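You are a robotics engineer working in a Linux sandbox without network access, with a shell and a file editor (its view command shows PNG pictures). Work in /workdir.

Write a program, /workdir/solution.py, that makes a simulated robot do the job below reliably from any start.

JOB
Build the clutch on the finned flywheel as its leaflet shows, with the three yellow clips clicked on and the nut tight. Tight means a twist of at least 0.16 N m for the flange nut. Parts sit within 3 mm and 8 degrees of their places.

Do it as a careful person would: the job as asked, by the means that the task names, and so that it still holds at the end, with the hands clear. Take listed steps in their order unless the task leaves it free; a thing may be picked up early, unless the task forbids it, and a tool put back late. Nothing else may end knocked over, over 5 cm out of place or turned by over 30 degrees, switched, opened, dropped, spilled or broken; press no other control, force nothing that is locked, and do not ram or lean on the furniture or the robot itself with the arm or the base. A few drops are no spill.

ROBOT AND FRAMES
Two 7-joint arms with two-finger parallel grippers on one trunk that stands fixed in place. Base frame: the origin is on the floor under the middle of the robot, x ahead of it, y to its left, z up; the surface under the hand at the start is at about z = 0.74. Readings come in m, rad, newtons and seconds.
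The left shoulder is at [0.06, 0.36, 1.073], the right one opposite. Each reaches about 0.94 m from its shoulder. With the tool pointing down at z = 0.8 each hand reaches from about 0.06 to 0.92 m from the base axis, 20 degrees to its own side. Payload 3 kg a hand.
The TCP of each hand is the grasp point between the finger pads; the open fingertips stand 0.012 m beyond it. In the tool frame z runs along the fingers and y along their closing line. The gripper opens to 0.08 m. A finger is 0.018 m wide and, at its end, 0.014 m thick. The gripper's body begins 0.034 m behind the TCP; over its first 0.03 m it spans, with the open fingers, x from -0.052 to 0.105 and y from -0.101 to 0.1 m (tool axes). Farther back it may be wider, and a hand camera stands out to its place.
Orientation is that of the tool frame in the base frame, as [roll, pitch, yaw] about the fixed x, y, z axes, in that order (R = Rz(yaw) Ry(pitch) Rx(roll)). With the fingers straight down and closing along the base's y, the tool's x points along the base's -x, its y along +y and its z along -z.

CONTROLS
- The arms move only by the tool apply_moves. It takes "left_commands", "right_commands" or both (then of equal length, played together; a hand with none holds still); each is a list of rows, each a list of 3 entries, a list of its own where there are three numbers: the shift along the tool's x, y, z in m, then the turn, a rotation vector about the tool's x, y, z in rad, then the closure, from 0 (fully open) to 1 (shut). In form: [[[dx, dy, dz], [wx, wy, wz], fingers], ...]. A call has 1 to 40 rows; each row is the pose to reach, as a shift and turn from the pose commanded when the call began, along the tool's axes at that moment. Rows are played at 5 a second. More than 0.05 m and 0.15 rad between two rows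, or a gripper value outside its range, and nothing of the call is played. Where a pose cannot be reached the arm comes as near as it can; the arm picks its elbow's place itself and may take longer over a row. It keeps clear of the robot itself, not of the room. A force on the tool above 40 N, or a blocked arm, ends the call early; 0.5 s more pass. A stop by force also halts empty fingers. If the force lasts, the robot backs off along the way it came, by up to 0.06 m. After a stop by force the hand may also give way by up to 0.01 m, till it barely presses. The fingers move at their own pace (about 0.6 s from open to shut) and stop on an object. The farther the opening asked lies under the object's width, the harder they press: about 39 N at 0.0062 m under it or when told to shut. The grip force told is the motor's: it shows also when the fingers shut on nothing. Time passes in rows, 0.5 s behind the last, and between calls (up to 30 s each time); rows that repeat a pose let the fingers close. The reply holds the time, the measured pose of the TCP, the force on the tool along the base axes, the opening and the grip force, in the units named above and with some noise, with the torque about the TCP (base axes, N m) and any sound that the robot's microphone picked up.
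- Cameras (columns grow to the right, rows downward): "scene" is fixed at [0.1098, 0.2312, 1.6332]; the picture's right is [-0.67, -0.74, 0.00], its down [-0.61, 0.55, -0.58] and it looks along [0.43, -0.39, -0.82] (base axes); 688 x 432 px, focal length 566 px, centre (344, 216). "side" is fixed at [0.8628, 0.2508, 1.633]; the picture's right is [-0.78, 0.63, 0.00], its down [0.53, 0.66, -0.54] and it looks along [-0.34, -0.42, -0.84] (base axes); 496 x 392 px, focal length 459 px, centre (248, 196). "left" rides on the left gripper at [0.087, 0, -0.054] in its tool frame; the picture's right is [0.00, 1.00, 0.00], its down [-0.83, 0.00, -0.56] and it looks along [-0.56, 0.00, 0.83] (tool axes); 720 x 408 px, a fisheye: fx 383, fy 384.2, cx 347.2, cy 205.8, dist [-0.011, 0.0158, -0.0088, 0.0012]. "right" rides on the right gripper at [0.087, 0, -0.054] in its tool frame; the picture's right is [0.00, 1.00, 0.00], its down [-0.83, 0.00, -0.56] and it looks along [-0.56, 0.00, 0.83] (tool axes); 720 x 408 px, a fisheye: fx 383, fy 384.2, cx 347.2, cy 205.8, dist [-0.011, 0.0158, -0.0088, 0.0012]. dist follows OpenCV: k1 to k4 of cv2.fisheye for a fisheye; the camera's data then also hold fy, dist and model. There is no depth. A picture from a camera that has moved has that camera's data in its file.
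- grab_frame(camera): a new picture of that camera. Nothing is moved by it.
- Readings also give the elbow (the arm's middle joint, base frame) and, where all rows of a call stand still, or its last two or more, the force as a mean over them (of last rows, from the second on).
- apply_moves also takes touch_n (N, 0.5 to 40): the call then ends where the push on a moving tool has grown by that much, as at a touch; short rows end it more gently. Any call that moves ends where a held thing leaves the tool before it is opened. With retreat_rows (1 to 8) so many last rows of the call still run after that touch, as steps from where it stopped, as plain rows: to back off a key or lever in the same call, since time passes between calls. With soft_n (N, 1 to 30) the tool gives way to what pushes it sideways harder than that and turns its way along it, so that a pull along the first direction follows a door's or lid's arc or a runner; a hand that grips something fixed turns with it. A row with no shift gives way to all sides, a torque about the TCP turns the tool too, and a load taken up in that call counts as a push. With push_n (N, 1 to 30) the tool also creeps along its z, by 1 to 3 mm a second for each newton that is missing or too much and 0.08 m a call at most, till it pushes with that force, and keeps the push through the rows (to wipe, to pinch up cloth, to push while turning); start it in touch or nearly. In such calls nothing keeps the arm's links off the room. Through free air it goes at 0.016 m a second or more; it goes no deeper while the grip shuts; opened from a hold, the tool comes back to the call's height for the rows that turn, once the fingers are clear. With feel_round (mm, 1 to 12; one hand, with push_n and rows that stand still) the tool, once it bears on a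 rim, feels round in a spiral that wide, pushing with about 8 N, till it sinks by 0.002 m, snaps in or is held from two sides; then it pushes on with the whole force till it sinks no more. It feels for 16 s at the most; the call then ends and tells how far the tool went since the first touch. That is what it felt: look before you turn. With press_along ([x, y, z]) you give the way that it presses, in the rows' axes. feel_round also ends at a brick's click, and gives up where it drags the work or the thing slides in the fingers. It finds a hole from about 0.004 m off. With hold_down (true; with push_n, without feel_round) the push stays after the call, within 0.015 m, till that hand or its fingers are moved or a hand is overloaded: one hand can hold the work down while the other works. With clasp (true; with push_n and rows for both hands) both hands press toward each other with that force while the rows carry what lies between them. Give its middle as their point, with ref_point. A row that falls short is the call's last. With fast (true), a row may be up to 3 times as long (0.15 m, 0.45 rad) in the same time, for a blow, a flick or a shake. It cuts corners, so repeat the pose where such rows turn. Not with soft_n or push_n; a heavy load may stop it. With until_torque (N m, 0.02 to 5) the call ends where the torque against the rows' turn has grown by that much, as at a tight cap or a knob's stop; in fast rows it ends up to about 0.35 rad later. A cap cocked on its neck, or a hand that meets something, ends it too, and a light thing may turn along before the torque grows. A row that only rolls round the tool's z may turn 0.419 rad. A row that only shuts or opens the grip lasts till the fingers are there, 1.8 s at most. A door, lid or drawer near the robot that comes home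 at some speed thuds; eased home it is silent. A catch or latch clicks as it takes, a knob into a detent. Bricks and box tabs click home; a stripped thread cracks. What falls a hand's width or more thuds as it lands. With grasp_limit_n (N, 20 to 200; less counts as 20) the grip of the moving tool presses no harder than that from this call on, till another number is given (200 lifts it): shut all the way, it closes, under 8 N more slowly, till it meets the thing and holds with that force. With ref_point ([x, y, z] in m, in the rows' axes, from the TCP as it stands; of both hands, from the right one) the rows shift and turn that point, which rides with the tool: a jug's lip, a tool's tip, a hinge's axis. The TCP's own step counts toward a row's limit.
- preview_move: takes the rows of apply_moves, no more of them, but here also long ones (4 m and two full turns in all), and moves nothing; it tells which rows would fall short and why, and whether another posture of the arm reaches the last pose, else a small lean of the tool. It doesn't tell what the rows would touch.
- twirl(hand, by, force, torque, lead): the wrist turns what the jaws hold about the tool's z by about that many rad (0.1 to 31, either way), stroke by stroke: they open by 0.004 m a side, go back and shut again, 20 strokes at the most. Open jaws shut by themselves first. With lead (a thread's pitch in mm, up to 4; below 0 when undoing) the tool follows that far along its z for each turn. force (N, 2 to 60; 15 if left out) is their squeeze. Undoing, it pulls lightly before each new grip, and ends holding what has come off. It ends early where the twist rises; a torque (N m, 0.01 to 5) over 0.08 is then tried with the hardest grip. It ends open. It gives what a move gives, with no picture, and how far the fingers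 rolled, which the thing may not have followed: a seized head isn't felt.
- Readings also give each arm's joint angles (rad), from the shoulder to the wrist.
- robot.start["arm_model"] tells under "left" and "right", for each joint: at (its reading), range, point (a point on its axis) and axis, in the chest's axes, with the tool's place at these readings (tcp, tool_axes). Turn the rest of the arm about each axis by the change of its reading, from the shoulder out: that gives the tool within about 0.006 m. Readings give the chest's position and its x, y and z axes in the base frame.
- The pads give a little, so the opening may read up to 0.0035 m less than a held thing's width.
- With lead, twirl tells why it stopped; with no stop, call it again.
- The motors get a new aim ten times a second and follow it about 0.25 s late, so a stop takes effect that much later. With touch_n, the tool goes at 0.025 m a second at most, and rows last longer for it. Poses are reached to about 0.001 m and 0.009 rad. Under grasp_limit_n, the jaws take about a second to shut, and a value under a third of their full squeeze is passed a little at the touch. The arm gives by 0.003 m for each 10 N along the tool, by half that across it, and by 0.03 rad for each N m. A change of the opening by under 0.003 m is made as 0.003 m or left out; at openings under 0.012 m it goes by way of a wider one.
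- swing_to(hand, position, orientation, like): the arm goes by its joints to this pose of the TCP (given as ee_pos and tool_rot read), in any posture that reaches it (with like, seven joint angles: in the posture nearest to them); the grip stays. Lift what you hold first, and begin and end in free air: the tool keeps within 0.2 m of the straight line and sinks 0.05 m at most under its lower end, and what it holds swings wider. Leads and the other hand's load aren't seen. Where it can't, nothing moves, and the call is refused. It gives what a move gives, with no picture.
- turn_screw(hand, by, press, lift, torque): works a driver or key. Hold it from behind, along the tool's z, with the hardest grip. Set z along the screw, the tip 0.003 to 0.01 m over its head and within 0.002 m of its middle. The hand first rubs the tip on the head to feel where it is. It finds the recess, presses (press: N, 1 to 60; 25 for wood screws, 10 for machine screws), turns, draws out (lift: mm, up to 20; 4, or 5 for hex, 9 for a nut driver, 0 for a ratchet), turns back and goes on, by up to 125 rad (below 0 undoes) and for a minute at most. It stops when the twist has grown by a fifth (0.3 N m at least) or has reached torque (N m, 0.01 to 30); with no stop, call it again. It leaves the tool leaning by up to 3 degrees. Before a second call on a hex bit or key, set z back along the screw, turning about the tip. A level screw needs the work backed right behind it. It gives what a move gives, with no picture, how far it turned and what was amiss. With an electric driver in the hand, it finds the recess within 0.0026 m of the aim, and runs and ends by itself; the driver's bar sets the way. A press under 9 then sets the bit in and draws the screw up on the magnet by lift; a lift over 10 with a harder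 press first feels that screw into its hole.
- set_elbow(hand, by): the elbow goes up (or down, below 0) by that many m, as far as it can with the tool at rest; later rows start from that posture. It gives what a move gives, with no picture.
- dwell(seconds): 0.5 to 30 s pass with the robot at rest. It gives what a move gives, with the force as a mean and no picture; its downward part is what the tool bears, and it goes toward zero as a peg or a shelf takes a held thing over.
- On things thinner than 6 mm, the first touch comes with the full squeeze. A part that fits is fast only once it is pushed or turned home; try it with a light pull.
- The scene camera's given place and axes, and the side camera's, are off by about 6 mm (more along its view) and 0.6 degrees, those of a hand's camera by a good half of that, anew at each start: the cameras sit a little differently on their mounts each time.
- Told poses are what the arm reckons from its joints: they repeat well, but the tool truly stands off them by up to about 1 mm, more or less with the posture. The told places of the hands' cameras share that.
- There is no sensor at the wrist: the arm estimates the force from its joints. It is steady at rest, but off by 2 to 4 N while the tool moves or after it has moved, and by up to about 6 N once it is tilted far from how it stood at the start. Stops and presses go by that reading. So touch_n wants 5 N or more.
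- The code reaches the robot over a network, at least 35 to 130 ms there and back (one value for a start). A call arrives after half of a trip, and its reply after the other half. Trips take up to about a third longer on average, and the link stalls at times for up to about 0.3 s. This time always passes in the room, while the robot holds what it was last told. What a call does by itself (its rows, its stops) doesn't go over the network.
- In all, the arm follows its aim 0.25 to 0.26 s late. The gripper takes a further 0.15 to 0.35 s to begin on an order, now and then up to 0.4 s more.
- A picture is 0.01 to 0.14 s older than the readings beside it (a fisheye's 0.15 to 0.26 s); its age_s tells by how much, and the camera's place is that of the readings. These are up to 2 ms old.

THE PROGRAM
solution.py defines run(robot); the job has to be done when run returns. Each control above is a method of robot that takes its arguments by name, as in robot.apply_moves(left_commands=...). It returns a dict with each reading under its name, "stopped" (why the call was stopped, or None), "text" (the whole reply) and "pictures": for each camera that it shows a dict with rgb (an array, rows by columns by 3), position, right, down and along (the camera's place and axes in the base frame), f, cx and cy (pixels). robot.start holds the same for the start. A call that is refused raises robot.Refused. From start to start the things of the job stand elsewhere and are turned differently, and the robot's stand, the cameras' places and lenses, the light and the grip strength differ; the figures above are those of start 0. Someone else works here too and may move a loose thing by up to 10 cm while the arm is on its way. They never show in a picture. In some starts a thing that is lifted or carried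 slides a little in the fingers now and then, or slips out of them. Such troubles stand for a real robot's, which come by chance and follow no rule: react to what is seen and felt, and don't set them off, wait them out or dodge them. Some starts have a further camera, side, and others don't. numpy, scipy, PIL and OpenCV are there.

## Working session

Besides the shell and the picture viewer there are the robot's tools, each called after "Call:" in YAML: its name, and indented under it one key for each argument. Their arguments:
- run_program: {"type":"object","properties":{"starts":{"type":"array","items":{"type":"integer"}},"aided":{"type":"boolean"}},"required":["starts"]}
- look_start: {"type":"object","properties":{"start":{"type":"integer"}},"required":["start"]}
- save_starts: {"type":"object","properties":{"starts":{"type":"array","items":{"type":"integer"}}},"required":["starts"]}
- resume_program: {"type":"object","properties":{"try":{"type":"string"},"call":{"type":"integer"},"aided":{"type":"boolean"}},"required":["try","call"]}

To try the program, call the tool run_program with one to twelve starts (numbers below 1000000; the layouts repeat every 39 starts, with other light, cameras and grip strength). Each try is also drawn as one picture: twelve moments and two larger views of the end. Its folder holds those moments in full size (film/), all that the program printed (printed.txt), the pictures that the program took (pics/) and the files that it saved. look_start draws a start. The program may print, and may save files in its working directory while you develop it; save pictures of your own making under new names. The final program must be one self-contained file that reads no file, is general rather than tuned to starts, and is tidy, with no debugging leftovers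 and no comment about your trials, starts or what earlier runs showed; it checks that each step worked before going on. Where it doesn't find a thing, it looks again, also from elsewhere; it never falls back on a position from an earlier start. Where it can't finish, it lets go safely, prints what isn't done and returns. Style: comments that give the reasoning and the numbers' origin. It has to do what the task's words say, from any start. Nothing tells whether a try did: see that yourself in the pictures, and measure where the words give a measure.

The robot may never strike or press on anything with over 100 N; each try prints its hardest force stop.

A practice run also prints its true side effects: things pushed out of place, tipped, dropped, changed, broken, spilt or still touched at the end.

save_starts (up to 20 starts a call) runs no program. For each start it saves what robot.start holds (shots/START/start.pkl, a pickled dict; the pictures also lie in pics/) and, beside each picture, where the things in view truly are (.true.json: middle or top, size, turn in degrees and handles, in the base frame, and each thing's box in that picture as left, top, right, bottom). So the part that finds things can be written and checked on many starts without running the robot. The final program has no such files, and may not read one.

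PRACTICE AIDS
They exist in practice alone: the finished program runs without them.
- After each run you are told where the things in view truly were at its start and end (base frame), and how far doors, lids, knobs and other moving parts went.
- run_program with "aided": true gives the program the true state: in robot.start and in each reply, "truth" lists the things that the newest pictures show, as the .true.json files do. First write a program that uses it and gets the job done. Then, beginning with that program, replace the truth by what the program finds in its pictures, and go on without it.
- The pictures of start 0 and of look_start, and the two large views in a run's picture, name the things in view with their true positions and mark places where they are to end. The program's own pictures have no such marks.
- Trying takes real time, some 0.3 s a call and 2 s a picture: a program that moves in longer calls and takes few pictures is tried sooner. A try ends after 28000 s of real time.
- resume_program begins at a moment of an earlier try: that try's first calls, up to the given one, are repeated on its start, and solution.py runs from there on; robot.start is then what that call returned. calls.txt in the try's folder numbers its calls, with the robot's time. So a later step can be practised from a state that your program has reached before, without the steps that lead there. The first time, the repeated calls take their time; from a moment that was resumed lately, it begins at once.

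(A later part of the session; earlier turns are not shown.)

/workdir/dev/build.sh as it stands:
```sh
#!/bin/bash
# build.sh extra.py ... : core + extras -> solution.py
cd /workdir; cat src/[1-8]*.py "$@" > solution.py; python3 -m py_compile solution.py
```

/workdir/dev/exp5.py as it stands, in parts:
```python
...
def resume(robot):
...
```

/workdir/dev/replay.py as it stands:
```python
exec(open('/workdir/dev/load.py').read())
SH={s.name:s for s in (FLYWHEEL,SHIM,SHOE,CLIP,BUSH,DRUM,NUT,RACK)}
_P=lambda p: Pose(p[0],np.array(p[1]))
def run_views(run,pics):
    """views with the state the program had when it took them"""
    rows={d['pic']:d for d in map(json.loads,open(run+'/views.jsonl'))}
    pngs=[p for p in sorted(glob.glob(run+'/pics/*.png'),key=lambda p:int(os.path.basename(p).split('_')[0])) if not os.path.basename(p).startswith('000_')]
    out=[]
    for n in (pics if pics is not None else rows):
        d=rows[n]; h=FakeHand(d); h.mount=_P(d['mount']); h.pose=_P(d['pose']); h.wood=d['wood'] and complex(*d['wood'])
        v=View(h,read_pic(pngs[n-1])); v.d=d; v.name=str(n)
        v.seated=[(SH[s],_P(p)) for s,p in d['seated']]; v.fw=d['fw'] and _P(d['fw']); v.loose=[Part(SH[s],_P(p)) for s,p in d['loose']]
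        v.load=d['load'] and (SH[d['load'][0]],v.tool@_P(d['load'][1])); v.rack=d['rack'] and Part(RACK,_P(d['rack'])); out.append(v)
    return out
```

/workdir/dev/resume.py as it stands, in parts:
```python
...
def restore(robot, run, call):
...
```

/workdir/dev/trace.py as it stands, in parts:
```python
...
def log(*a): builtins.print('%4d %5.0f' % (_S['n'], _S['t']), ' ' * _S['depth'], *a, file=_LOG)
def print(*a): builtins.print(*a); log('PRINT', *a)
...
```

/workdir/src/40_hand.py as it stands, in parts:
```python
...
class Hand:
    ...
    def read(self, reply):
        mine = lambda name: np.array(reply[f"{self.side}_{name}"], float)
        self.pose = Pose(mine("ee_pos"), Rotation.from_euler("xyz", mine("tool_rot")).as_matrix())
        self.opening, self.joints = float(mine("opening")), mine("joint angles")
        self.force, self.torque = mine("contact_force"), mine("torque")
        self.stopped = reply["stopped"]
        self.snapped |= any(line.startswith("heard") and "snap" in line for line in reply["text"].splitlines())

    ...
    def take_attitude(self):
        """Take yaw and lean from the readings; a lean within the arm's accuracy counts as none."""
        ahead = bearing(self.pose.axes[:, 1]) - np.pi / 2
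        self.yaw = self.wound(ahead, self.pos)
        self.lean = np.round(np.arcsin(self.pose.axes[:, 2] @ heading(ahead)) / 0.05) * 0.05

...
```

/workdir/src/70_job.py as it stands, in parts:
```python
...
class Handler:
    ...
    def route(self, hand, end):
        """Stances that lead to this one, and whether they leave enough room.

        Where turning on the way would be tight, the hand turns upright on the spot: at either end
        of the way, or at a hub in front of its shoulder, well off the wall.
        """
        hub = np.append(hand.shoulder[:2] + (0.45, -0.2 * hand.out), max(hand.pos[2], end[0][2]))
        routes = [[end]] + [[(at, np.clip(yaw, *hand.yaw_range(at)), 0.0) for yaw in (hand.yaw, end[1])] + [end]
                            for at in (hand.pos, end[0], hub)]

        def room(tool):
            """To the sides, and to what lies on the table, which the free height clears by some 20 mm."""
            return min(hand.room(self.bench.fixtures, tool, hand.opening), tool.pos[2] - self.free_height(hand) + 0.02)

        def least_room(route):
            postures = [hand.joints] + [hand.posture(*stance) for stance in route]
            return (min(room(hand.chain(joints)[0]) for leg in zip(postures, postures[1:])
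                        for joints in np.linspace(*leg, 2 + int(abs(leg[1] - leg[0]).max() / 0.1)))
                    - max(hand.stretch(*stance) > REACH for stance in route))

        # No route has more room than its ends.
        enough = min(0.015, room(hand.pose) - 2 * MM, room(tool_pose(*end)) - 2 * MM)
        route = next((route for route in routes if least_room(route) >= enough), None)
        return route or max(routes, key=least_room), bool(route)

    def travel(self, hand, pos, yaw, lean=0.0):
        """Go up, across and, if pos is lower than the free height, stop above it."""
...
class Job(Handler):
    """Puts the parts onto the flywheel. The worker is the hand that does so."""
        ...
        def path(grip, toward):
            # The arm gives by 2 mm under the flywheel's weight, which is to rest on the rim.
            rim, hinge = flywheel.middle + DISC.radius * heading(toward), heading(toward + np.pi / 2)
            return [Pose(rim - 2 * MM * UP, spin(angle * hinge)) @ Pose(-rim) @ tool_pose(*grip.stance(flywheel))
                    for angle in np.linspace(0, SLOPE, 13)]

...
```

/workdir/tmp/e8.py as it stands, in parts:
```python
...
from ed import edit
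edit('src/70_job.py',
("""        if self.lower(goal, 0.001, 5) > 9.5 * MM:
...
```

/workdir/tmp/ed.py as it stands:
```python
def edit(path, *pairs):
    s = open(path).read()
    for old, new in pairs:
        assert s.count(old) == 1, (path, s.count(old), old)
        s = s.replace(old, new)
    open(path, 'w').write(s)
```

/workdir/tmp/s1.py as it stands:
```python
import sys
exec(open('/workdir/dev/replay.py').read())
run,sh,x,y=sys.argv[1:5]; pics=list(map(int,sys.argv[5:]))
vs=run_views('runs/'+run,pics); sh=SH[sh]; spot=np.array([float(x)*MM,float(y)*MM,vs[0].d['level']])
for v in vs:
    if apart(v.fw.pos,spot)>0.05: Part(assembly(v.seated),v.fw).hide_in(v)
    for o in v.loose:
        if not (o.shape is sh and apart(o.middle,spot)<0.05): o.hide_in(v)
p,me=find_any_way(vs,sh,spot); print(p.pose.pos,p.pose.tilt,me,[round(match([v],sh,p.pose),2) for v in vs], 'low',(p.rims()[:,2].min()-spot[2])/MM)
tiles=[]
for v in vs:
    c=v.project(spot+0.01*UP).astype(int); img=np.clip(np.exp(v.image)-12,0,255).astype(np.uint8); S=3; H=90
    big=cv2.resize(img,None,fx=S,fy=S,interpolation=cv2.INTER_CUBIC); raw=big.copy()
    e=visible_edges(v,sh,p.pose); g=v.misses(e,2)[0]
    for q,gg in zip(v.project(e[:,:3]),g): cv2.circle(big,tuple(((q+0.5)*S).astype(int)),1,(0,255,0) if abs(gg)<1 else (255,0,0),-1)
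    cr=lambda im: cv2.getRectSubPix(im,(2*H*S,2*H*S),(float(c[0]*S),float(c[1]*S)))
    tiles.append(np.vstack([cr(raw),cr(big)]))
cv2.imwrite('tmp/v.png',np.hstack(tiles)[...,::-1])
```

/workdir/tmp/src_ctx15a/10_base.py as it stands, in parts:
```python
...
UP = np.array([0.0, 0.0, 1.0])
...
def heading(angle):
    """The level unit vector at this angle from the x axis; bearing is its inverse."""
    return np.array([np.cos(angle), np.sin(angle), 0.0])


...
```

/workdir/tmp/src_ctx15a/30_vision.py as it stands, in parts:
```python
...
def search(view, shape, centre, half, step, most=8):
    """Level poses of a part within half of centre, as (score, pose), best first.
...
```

```bash
cd /workdir && grep -n "INJECT\|Setback\|Putting\|While" runs/068_start199/log.txt runs/068_start200/log.txt | cut -c1-150; n=$(grep -n "would not go on" runs/068_start199/log.txt | head -1 | cut -d: -f1); sed -n $((n-62)),$((n))p runs/068_start199/log.txt | grep -v "route ->" | cut -c1-170
```

```text
runs/068_start199/log.txt:318: 217   248  PRINT Setback 1: the shoe would not go on.
runs/068_start199/log.txt:451: 314   371   PRINT INJECT shoe near 3.4 [ 652. -142.]
runs/068_start199/log.txt:455: 317   375  PRINT Setback 2: the shoe has left the fingers.
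runs/068_start199/log.txt:711: 520   690  PRINT Setback 3: a shoe was not to be seen on the table.
runs/068_start199/log.txt:930: 696   956  PRINT Setback 4: a shoe was not to be seen on the table.
runs/068_start199/log.txt:1543:1146  1527   PRINT INJECT nut near 4.7 [ 626. -128.]
runs/068_start199/log.txt:1547:1149  1531  PRINT Setback 5: the nut has left the fingers.
runs/068_start199/log.txt:1742:1299  1745  PRINT Setback 6: the nut sat cocked on the stud.
runs/068_start200/log.txt:97:  76   103   PRINT INJECT shim flywheel [ 577. -155.]
runs/068_start200/log.txt:101:  79   108  PRINT Setback 1: the shim has left the fingers.
runs/068_start200/log.txt:301: 216   277  PRINT Setback 2: no hand can get at the shim.
runs/068_start200/log.txt:495: 369   496  PRINT Setback 3: a shim was not to be seen on the table.
runs/068_start200/log.txt:628: 468   622   PRINT INJECT shoe flywheel [ 647. -128.]
runs/068_start200/log.txt:632: 471   626  PRINT Setback 4: the shoe has left the fingers.
runs/068_start200/log.txt:849: 631   843  PRINT Setback 5: a shoe was not to be seen on the table.
runs/068_start200/log.txt:1051: 785  1046  PRINT Setback 6: a shoe was not to be seen on the table.
runs/068_start200/log.txt:1723:1273  1683   PRINT INJECT drum near 0.7 [ 608. -135.]
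runs/068_start200/log.txt:1727:1276  1687  PRINT Setback 7: the drum has left the fingers.
 178   209    . r [ 628.  -115.7  111.2] o58.7 g0 F [-0.9, 0.6, -1.1] Tz -0.14 e-273 swing 
 180   210     look -> pic 47 yaw 1.62 lean 0.00
 180   210     measure_flywheel -> [ 628.9 -131.9    0.7] y61.1 t0.00 m0.89
 180   210    find_on_seat -> shoe [ 0.1 -0.4 -0.2] y0.1 t0.01 m0.96 
 180   210  mount ======== shoe
 180   210   examine shoe [666.9  57.5   0. ] y-118.6 t0.00 right yaw 1.63 lean 0.00 feel 0
 181   212    . r [671.9  31.7 101.3] o58.7 g0 F [-1.0, -1.9, 0.3] Tz -0.1 e-206 swing 
 183   213    look -> pic 48 yaw 1.62 lean 0.00
 183   213    locate -> True shoe [666.4  58.    0. ] y-118.3 t0.00 m0.97 
 183   213   take shoe [666.4  58.    0. ] y-118.3 t0.00 right yaw 1.63 lean 0.00 feel 0
 184   215    . r [671.7  31.5 101. ] o67.7 g0 F [-0.8, -1.6, 0.6] Tz -0.11 e-207  
 185   216    . r [671.7  31.5 101. ] o59.8 g0 F [-0.8, -1.5, 0.6] Tz -0.11 e-207  
 186   218    . r [671.9  31.5  48. ] o59.8 g0 F [-1.5, 0.7, -0.1] Tz -0.11 e-201  
 188   219    look -> pic 49 yaw 1.63 lean 0.00
 189   219    . r [671.6  33.   39.5] o59.8 g0 F [-1.6, 0.3, -0.1] Tz -0.21 e-198  
 190   220    . r [671.2  31.5  38.9] o59.8 g0 F [-1.2, 1.3, -0.7] Tz -0.15 e-200  
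 191   221    . r [671.8  32.6  39. ] o59.8 g0 F [-0.9, 0.3, -1.3] Tz -0.13 e-200  
 192   223    . r [671.7  32.3  18.6] o59.8 g0 F [-0.4, 1.3, 2.3] Tz -0.02 e-197 {'touch_n': 8} 
 193   225    . r [671.5  32.4  17.7] o50.8 g43 F [0.3, 1.6, 2.4] Tz -0.14 e-197  
 195   226    look -> pic 50 yaw 1.63 lean 0.00
 195   226      refit shoe [-1.   0.2 -0.1] m0.72
 196   227    . r [671.5  32.4  32.5] o50.8 g42 F [0.3, -0.1, -1.8] Tz -0.1 e-199  
 197   230    . r [ 712.1 -164.2   63.6] o50.8 g42 F [-1.2, -0.2, -1.1] Tz -0.09 e-314  
 197   230   carry -> True
 199   231   look -> pic 51 yaw 2.68 lean 0.00
 199   231     refit shoe [-0.2 -0.1 -0. ] m0.85
 199   231   load shoe [-4.1  1.6 17.5] shift [-0.2 -0.1 -0. ] tilt 0.01 m0.85 
 199   231   measure_flywheel -> [ 628.7 -132.1    0.5] y61.0 t0.00 m0.93
 200   233   . r [ 654.8 -141.1   63.3] o50.8 g42 F [1.9, -3.2, -0.8] Tz -0.2 e-308  
 200   233   line_up 
 202   234    look -> pic 52 yaw 2.67 lean 0.00
 202   234      refit shoe [-0.3 -0.1 -0.1] m0.86
 202   234    load shoe [-4.1  1.6 17.5] shift [-0.1 -0.  -0. ] tilt 0.02 m0.86 
 202   234    measure_flywheel -> [ 628.5 -131.7    0.5] y60.7 t0.00 m0.91
 202   234   line_up -> goal [ 654.9 -141.2   39.1] off [ 0.1 -0.3 24.1]
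 203   236    . r [ 656.1 -141.    56.4] o50.8 g42 F [0.4, -1.9, -0.2] Tz -0.09 e-307 {'touch_n': 13} ['stopped in row 8 (right hand): the force on the tool changed by as
 203   236   lower -> 14.8
 204   237   . r [ 655.1 -140.9   56.4] o50.8 g42 F [0.4, -2.6, -0.4] Tz -0.08 e-307  
 204   237   line_up 
 205   238    . r [ 655.  -140.8   60. ] o50.8 g42 F [0.0, -2.3, -1.0] Tz -0.14 e-308  
 207   239    look -> pic 53 yaw 2.67 lean 0.00
 207   239      refit shoe [-0.6 -0.1 -0. ] m0.81
 207   239    load shoe [-4.4  1.6 17.5] shift [-0.3  0.   0. ] tilt 0.03 m0.81 
 207   239    measure_flywheel -> [ 628.6 -131.7    0.5] y60.6 t0.00 m0.88
 208   240    . r [ 654.5 -141.8   60.8] o50.8 g42 F [-0.1, -2.0, -0.8] Tz -0.11 e-306  
 209   241    . r [ 656.1 -140.9   61.7] o50.8 g42 F [0.0, -0.9, -0.6] Tz -0.14 e-307  
 211   242    look -> pic 54 yaw 2.67 lean 0.00
 211   242      refit shoe [-0.6 -0.   0. ] m0.83
 211   242    load shoe [-4.4  1.6 17.5] shift [-0.  0.  0.] tilt 0.03 m0.83 
 211   242    measure_flywheel -> [ 628.7 -131.6    0.4] y60.6 t0.00 m0.92
 212   242    . r [ 655.1 -141.6   60.9] o50.8 g42 F [0.3, -1.0, -0.6] Tz -0.06 e-308  
 213   243    . r [ 655.2 -141.5   60.9] o50.8 g42 F [0.4, -1.1, -0.6] Tz -0.06 e-308  
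 215   244    look -> pic 55 yaw 2.67 lean 0.00
 215   244      refit shoe [-0.6 -0.1  0. ] m0.85
 215   244    load shoe [-4.4  1.6 17.5] shift [ 0. -0.  0.] tilt 0.03 m0.85 
 215   244    measure_flywheel -> [ 628.7 -131.6    0.5] y60.7 t0.00 m0.90
 215   244   line_up -> goal [ 655.4 -141.1   38.8] off [-0.2 -0.4 22.1]
 216   246    . r [ 656.2 -140.9   55.3] o50.8 g42 F [0.9, -0.1, -0.2] Tz -0.1 e-306 {'touch_n': 13} ['stopped in row 7 (right hand): the force on the tool changed by as 
 216   246   lower -> 14.0
 217   248   . r [ 656.3 -140.9   55.6] o50.8 g42 F [0.8, -0.2, -0.3] Tz -0.07 e-307  
 217   248  PRINT Setback 1: the shoe would not go on.
```

```bash
cd /workdir && grep -c "would not go on" runs/0[56]*/log.txt | grep -v ":0"; cat > tmp/q1.py <<'E'
import re,glob,numpy as np,collections
np.set_printoptions(suppress=True,precision=1)
res=collections.defaultdict(list)
for f in sorted(glob.glob('runs/05[6-9]*/log.txt')+glob.glob('runs/0[6-9]*/log.txt')):
    L=open(f).read().split('\n'); shape=None
    for i,l in enumerate(L):
        m=re.search(r'======== (\w+)',l)
        if m: shape=m.group(1)
        m=re.search(r'line_up -> goal \[(.*?)\] off \[(.*?)\]',l)
        if m and i+2<len(L):
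            g=np.array(m.group(1).split(),float); o=np.array(m.group(2).split(),float)
            m2=re.search(r'\. [lr] \[(.*?)\]',L[i+1]); m3=re.search(r'lower -> (\S+)',L[i+2])
            if m2 and m3:
                p=np.array(m2.group(1).split(),float); res[shape].append((f[5:17],int(l[:4]),o[:2],(p-g)[:2],float(m3.group(1))))
for s,r in res.items():
    e=np.array([np.linalg.norm(x[3]) for x in r]); print(s,len(r),'end off pct',np.percentile(e,[50,75,90,97]), 'mean',np.mean([x[3]-x[2] for x in r],axis=0))
lim=dict(shoe=5.8,clip=5,bush=26,drum=21,nut=9.5,shim=3)
for s,r in res.items():
    for x in r:
        if x[4]>lim[s]: print(s,x)
E
python3 tmp/q1.py
```

```text
runs/050_start147/log.txt:1
runs/061_start174/log.txt:1
runs/066_start184/log.txt:1
runs/068_start199/log.txt:1
shim 187 end off pct [0.4 0.6 0.8 0.9] mean [0. 0.]
shoe 175 end off pct [0.4 0.6 0.8 0.9] mean [0.1 0.1]
clip 156 end off pct [0.4 0.5 0.6 0.9] mean [0.2 0.1]
bush 49 end off pct [0.4 0.5 0.8 0.8] mean [0.3 0. ]
drum 44 end off pct [0.5 0.8 1.  1.1] mean [0.3 0.1]
nut 48 end off pct [0.4 0.5 0.8 0.8] mean [-0.2  0. ]
shim ('056_start135', 172, array([-0.1, -0.3]), array([-0.4,  0.8]), 4.7)
shim ('058_start162', 137, array([0.1, 0.1]), array([ 0.6, -0.3]), 4.3)
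shim ('058_start166', 92, array([-0.3,  0.2]), array([-0.1,  0.2]), 3.6)
shim ('061_start173', 84, array([-0.1, -0. ]), array([ 0. , -0.1]), 3.9)
shim ('061_start178', 129, array([-0. ,  0.3]), array([-0.5,  0.2]), 3.2)
shim ('066_start184', 130, array([-0.3, -0.2]), array([-0.3,  0. ]), 3.1)
shim ('066_start184', 224, array([0.1, 0. ]), array([ 0.3, -0.4]), 3.7)
shim ('066_start186', 84, array([-0.3,  0.1]), array([-0.1,  0. ]), 3.4)
shim ('067_start186', 86, array([ 0.1, -0.3]), array([ 0.4, -0.3]), 4.3)
shim ('067_start193', 109, array([-0. ,  0.1]), array([0.4, 0.8]), 5.7)
shim ('068_start201', 245, array([-0. , -0.5]), array([-0.1, -0.4]), 5.1)
shoe ('058_start160', 297, array([-0. , -0.4]), array([1. , 0.4]), 6.0)
shoe ('058_start162', 211, array([-0.3,  0. ]), array([0.3, 0.5]), 15.5)
shoe ('066_start184', 458, array([-0.1, -0.3]), array([ 0.7, -0.1]), 7.4)
shoe ('066_start184', 463, array([-0.1, -0.2]), array([-0.7, -0.1]), 6.6)
shoe ('068_start199', 202, array([ 0.1, -0.3]), array([1.2, 0.2]), 14.8)
shoe ('068_start199', 215, array([-0.2, -0.4]), array([0.8, 0.2]), 14.0)
nut ('056_start153', 680, array([ 0.2, -0.3]), array([0.7, 0.2]), 9.9)
nut ('058_start160', 591, array([-0.3, -0.2]), array([-0.1,  0.1]), 9.6)
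nut ('058_start165', 499, array([0.3, 0.1]), array([0.1, 0.3]), 9.8)
nut ('061_start174', 620, array([ 0. , -0.3]), array([-0.3, -0.2]), 9.8)
nut ('061_start174', 624, array([-0. , -0.3]), array([-0.1, -0.2]), 9.7)
nut ('068_start199', 1378, array([0. , 0.3]), array([-0.1,  0. ]), 10.3)
```

```bash
cd /workdir && sed -n 101,303p runs/068_start200/log.txt | grep -v "route ->\| \. [lr] " | awk '/survey ->|find_rest|find_fallen|study|any_way|examine|mount|PRINT|locate/ || /look ->/ && NR>70' | cut -c1-230 | tail -50
```

```text
  79   108  PRINT Setback 1: the shim has left the fingers.
 121   152   survey -> fw [ 610.6 -133.2    0.1] y98.0 t0.00; drum [ 616. -292.]; bush [728.  10.]; shoe [492. 101.]; shoe [774. 186.]; shoe [457. -96.]; nut [681. -41.]; clip [ 727. -112.]; clip [ 727. -401.]; clip [ 492. -275.];
 127   167    find_rest -> [597.4  40.5  15.1] y0.0 t0.00 m0.98 
 127   167    find_rest -> [595.3  86.1  15.1] y0.0 t0.00 m0.92 
 134   176    find_rest -> [663.4 398.6   0.1] y0.0 t0.00 m0.47 
 134   176   find_fallen spots [[872.0, -337.0], [748.0, 320.0], [1003.0, 185.0], [1010.0, -441.0], [1011.0, 210.0], [1021.0, -465.0], [682.0, 409.0], [1007.0, -516.0], [892.0, 357.0], [1032.0, -496.0], [882.0, 365.0], [1023.0, -5
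 139   187   locate_by_drum -> None
 139   187   locate -> True flywheel [ 611.1 -134.5    0.1] y91.8 t0.00 m0.80 
 139   187  prepare -> right fw [ 611.1 -134.5    0.1] y91.8 t0.00 m0.80 mount [-2.9 -3.2 -1.1]
 145   192  mount ======== shim
 145   192   examine shim [597.4  40.5  15.1] y0.0 t0.00 right yaw 0.00 lean 0.00 feel 0
 148   196    locate -> True shim [596.8  40.7  15.1] y0.0 t0.00 m1.00 
 177   225  mount ======== shim
 177   225   examine shim [594.9  86.3  15.1] y0.0 t0.00 right yaw 3.15 lean 0.00 feel 0
 180   230    look -> pic 50 yaw 3.15 lean -0.00
 180   230    locate -> True shim [595.4  86.6  15.1] y0.0 t0.00 m0.97 
 184   234    look -> pic 51 yaw 3.15 lean 0.00
 190   240    look -> pic 52 yaw 3.15 lean 0.00
 194   246   look -> pic 53 yaw 2.64 lean 0.00
 197   248    look -> pic 54 yaw 2.64 lean 0.00
 203   255     look -> pic 55 yaw 2.64 lean 0.00
 203   255  mount ======== shim
 203   255   examine shim [663.4 398.6   0.1] y0.0 t0.00 no grip
 203   255    study ['shim'] [663.4 398.6]
 208   265     look -> pic 56 yaw -1.84 lean 0.00
 211   269     look -> pic 57 yaw -0.26 lean 0.00
 216   277     look -> pic 58 yaw 1.57 lean -0.00
 216   277       any_way shim [680.5 414.6] [673.9 419.4   8.8] y-28.5 t1.92 merit 0.00 m0.88
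 216   277       any_way shim [629.7 466.6] [630.8 471.2   6.7] y64.2 t0.75 merit 0.71 m0.71
 216   277       any_way shim [663.4 398.6] [662.2 399.    7.3] y-34.1 t1.43 merit 0.00 m0.56
 216   277    study -> shim [630.8 471.2   6.7] y64.2 t0.75 ax [0.02 0.68 0.73] 
 216   277  PRINT Setback 2: no hand can get at the shim.
```

```bash
cd /workdir && python3 tmp/s1.py 068_start200 shim 629.7 466.6 56 57 58
```

```text
[0.6307 0.4712 0.7466] 0.757279831601808 0.7204301075268817 [np.float64(0.61), np.float64(0.55), np.float64(1.0)] low 0.7363349951030607
```

View /workdir/tmp/v.png

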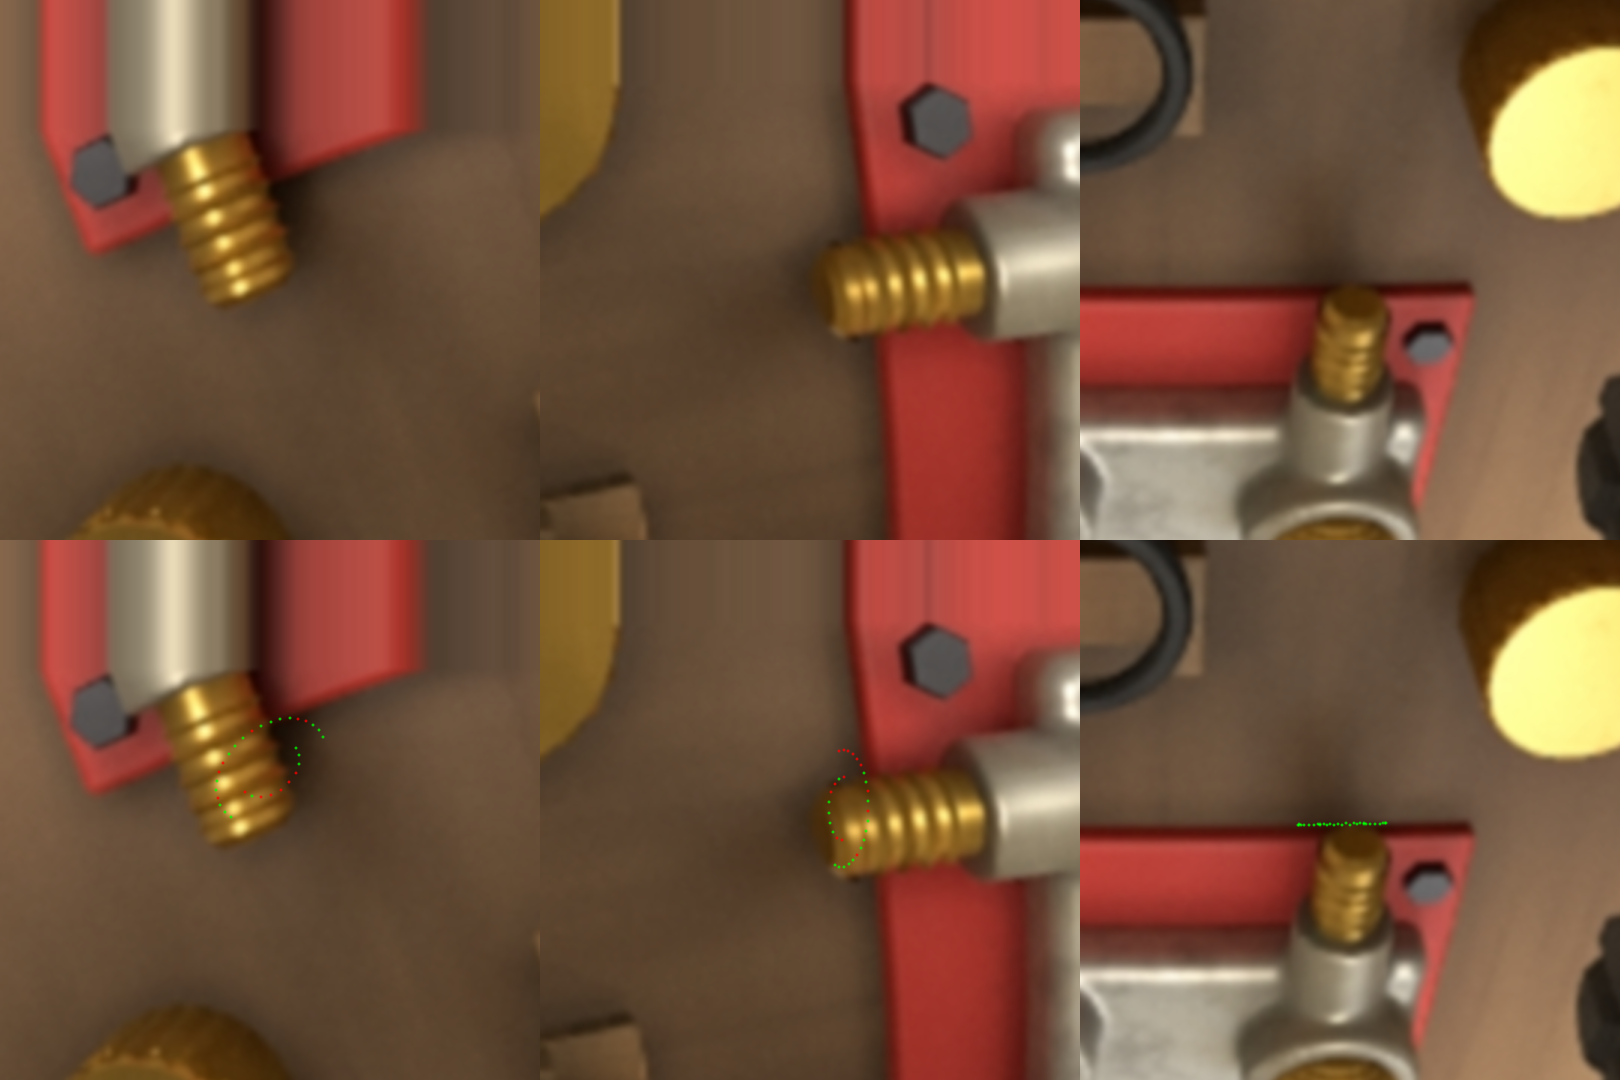

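```bash
cd /workdir && python3 - <<'E'
import sys; sys.path.insert(0,'tmp'); from ed import edit
edit('src/70_job.py',
('''        Where turning on the way would be tight, the hand turns upright on the spot: at either end
        of the way, or at a hub in front of its shoulder, well off the wall.
''','''        Where turning on the way would be tight, the hand turns upright on the spot: at either end
        of the way, at a hub in front of its shoulder and well off the wall, or high above where it is.
'''),
('''                            for at in (hand.pos, end[0], hub)]''','''                            for at in (hand.pos, end[0], hub, hand.pos + 0.12 * UP)]'''))
E
cat > tmp/r9.py <<'E'

def _run(robot):
    j = Job(robot); h = j.hands[1]; h.take_attitude()
    j.bench.fixtures = np.load('/workdir/runs/068_start194/map.npz')['fixtures']
    print(h.joints, h.yaw, h.pos)
    pos = np.array([0.454, -0.063, 0.74]) + 0.11 * UP + 0.015 * heading(h.yaw)
    print(j.route(h, (pos, h.yaw, 0.0)))
    j.travel(h, pos, h.yaw)
    print(h.joints, h.yaw, h.pos)
E
dev/build.sh dev/trace.py tmp/r9.py
```

```text
(no output)
```

Call:
resume_program:
  try: "068_start194"
  call: 507

```text
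start 194: the program ran to its end; ended at 642 s after 0 calls; force stops 0; side effects: none; picture: runs/069_start194/film.png
truly, at the start (base frame, m): finned flywheel middle [0.456, -0.062, 0.776], turned -37.0 degrees; copper shim middle [0.595, 0.086, 0.756], turned -90.0 degrees; clutch shoe middle [0.573, -0.159, 0.746], turned 55.0 degrees; copper shim middle [0.595, 0.04, 0.756], turned -90.0 degrees; clutch shoe middle [0.636, 0.216, 0.746], turned 77.0 degrees; copper shim middle [0.59, 0.008, 0.747], turned -90.0 degrees; clutch shoe middle [0.695, -0.06, 0.746], turned 145.0 degrees; bronze bush middle [0.649, -0.239, 0.756], turned 24.0 degrees; clutch drum middle [0.382, -0.236, 0.76], turned 100.0 degrees; pivot clip middle [0.771, -0.183, 0.744], turned 15.0 degrees; pivot clip middle [0.697, -0.305, 0.744], turned 102.0 degrees; pivot clip middle [0.524, -0.431, 0.744], turned -3.0 degrees; flange nut middle [0.564, -0.377, 0.747], turned -2.0 degrees; valve cap middle [0.595, 0.281, 0.751], turned -90.0 degrees; valve cap middle [0.595, 0.353, 0.751], turned -90.0 degrees; inlet strainer middle [0.68, 0.32, 0.766], turned -90.0 degrees
truly, at the end (base frame, m): finned flywheel middle [0.454, -0.064, 0.776], turned -37.0 degrees; copper shim middle [0.47, -0.043, 0.761], turned -36.0 degrees; clutch shoe middle [0.454, -0.041, 0.768], turned 53.0 degrees; copper shim middle [0.429, -0.061, 0.761], turned -96.0 degrees; clutch shoe middle [0.474, -0.075, 0.768], turned -66.0 degrees; copper shim middle [0.464, -0.086, 0.761], turned -66.0 degrees; clutch shoe middle [0.435, -0.075, 0.768], turned 174.0 degrees; bronze bush middle [0.649, -0.239, 0.756], turned 24.0 degrees; clutch drum middle [0.382, -0.236, 0.76], turned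 100.0 degrees; pivot clip middle [0.429, -0.06, 0.778], turned 9.0 degrees; pivot clip middle [0.464, -0.087, 0.778], turned 94.0 degrees; pivot clip middle [0.469, -0.043, 0.778], turned -56.0 degrees; flange nut middle [0.564, -0.377, 0.747], turned -2.0 degrees; valve cap middle [0.595, 0.281, 0.751], turned -90.0 degrees; valve cap middle [0.595, 0.353, 0.751], turned -90.0 degrees; valve cap middle [0.595, 0.425, 0.751], turned -90.0 degrees
nit
    def _jinit(j, robot): _init(j, robot); _S['job'] = j
                          ~~~~~^^^^^^^^^^
  File "solution.py", line 1968, in __init__
    super().__init__(robot)
    ~~~~~~~~~~~~~~~~^^^^^^^
  File "solution.py", line 1576, in __init__
    self.hands = [Hand(robot, side) for side in ("left", "right")]
                  ~~~~^^^^^^^^^^^^^
  File "solution.py", line 678, in __init__
    self.told_mount = self.mount = self.pose.inverse() @ camera_pose(start["pictures"][side])
                                                                     ~~~~~~~~~~~~~~~~~^^^^^^
KeyError: 'left'
```

```bash
cd /workdir && cat tmp/r4.py | head -20; wc -l solution.py
```

```text
exec(open('/workdir/dev/resume.py').read())
def run(robot):
    R=_Robot(robot); job=restore(R,RUN,CALL); b=job.bench
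    m=job.mount
    def mount(shape):
        if shape.name==UNTIL: raise KeyboardInterrupt
        return m(shape)
    job.mount=mount
    try:
        job.last_held=min(job.hands,key=lambda h:h.pos[2]).pos
        job.let_go(); job.build(); print('built')
    except KeyboardInterrupt: print('reached',UNTIL)
    except Exception: log(traceback.format_exc()); builtins.print(traceback.format_exc()[-600:])
2556 solution.py
```

```bash
cd /workdir && cat dev/resume.py; cat > tmp/r9.py <<'E'

exec(open('/workdir/dev/resume.py').read())
def _run(robot):
    j = restore(robot,'068_start194',507); h = j.hands[1]; h.take_attitude()
    print(h.joints, h.yaw, h.pos)
    pos = np.array([0.454, -0.063, 0.74]) + 0.11 * UP + 0.015 * heading(h.yaw)
    print(j.route(h, (pos, h.yaw, 0.0)))
    j.travel(h, pos, h.yaw)
    print(h.joints, h.yaw, h.pos)
E
dev/build.sh dev/trace.py tmp/r9.py
```

```text
# ---- restoring the job's state in a resumed try (set RUN, CALL before) ----
import pickle, glob, os
class _Start:
    def __init__(s, r, start): s.r = r; s.start = start
    def __getattr__(s, k): return getattr(s.r, k)
def restore(robot, run, call):
    SH = {s.name: s for s in (FLYWHEEL, SHIM, SHOE, CLIP, BUSH, DRUM, NUT, RACK)}; P = lambda p: Pose(p[0], np.array(p[1]))
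    job = Job(_Start(robot, pickle.load(open('/workdir/shots/0/start.pkl', 'rb'))))
    rows = [json.loads(l) for l in open('/workdir/runs/%s/views.jsonl' % run)]
    before = [d for d in rows if d['call'] <= call]; d = next((d for d in rows if d['call'] > call), rows[-1])
    rep = robot.dwell(seconds=0.5); b = job.bench
    for h in job.hands:
        h.read(rep); h.take_attitude(); h.closure = float(np.clip(1 - h.opening / WIDE, 0, 1))
        m = [e for e in before + [d] if e['side'] == h.side][-1]; h.mount, h.told_mount = P(m['mount']), P(m['told'])
        w = [e['wood'] for e in rows if e['side'] == h.side and e['wood']]; h.wood = complex(*w[0]) if w else None
    b.level = d['level']; b.seated = [(SH[s], P(p)) for s, p in d['seated']]; b.flywheel = Part(assembly(b.seated), P(d['fw']))
    b.loose = [Part(SH[s], P(p)) for s, p in d['loose']]; b.rack = d['rack'] and Part(RACK, P(d['rack']))
    f = '/workdir/runs/%s/map.npz' % run
    if os.path.exists(f): z = np.load(f); b.fixtures, b.bare = z['fixtures'], z['bare']
    job.worker = job.hands[d['side'] == 'right']; job.calibrated = [job.worker]
    return job
```

Call:
resume_program:
  try: "068_start194"
  call: 507

```text
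start 194: the program ran to its end; ended at 648 s after 3 calls; force stops 0; side effects: none; picture: runs/070_start194/film.png
truly, at the start (base frame, m): finned flywheel middle [0.456, -0.062, 0.776], turned -37.0 degrees; copper shim middle [0.595, 0.086, 0.756], turned -90.0 degrees; clutch shoe middle [0.573, -0.159, 0.746], turned 55.0 degrees; copper shim middle [0.595, 0.04, 0.756], turned -90.0 degrees; clutch shoe middle [0.636, 0.216, 0.746], turned 77.0 degrees; copper shim middle [0.59, 0.008, 0.747], turned -90.0 degrees; clutch shoe middle [0.695, -0.06, 0.746], turned 145.0 degrees; bronze bush middle [0.649, -0.239, 0.756], turned 24.0 degrees; clutch drum middle [0.382, -0.236, 0.76], turned 100.0 degrees; pivot clip middle [0.771, -0.183, 0.744], turned 15.0 degrees; pivot clip middle [0.697, -0.305, 0.744], turned 102.0 degrees; pivot clip middle [0.524, -0.431, 0.744], turned -3.0 degrees; flange nut middle [0.564, -0.377, 0.747], turned -2.0 degrees; valve cap middle [0.595, 0.281, 0.751], turned -90.0 degrees; valve cap middle [0.595, 0.353, 0.751], turned -90.0 degrees; inlet strainer middle [0.68, 0.32, 0.766], turned -90.0 degrees
truly, at the end (base frame, m): finned flywheel middle [0.454, -0.064, 0.776], turned -37.0 degrees; copper shim middle [0.47, -0.043, 0.761], turned -36.0 degrees; clutch shoe middle [0.454, -0.041, 0.768], turned 53.0 degrees; clutch shoe middle [0.474, -0.075, 0.768], turned -66.0 degrees; clutch shoe middle [0.435, -0.075, 0.768], turned 174.0 degrees; bronze bush middle [0.649, -0.239, 0.756], turned 24.0 degrees; clutch drum middle [0.382, -0.236, 0.76], turned 100.0 degrees; pivot clip middle [0.429, -0.06, 0.778], turned 9.0 degrees; pivot clip middle [0.464, -0.087, 0.778], turned 94.0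 degrees; pivot clip middle [0.469, -0.043, 0.778], turned -56.0 degrees; flange nut middle [0.564, -0.377, 0.747], turned -2.0 degrees; valve cap middle [0.595, 0.353, 0.751], turned -90.0 degrees; valve cap middle [0.595, 0.425, 0.751], turned -90.0 degrees; valve cap middle [0.595, 0.281, 0.751], turned -90.0 degrees; inlet strainer middle [0.68, 0.32, 0.766], turned -90.0 degrees; sealing ring middle [0.68, 0.415, 0.757], turned -90.0 degrees
[-0.476  0.707  1.093  2.264 -0.965  0.766 -2.772] 4.0716206170327665 [ 0.4696 -0.0428  0.8401]
([(array([ 0.4696, -0.0428,  0.9601]), np.float64(4.0716206170327665), 0.0), (array([ 0.4696, -0.0428,  0.9601]), np.float64(4.0716206170327665), 0.0), (array([ 0.44503283, -0.07502455,  0.85      ]), np.float64(4.0716206170327665), 0.0)], False)
[ 0.588  0.211  0.045  2.471 -0.024  0.459 -3.417] 4.0735926535897935 [ 0.4447 -0.0749  0.8497]
```

```bash
cd /workdir && cp -r src tmp/src_ctx16a && dev/build.sh dev/trace.py dev/inject.py
```

```text
(no output)
```

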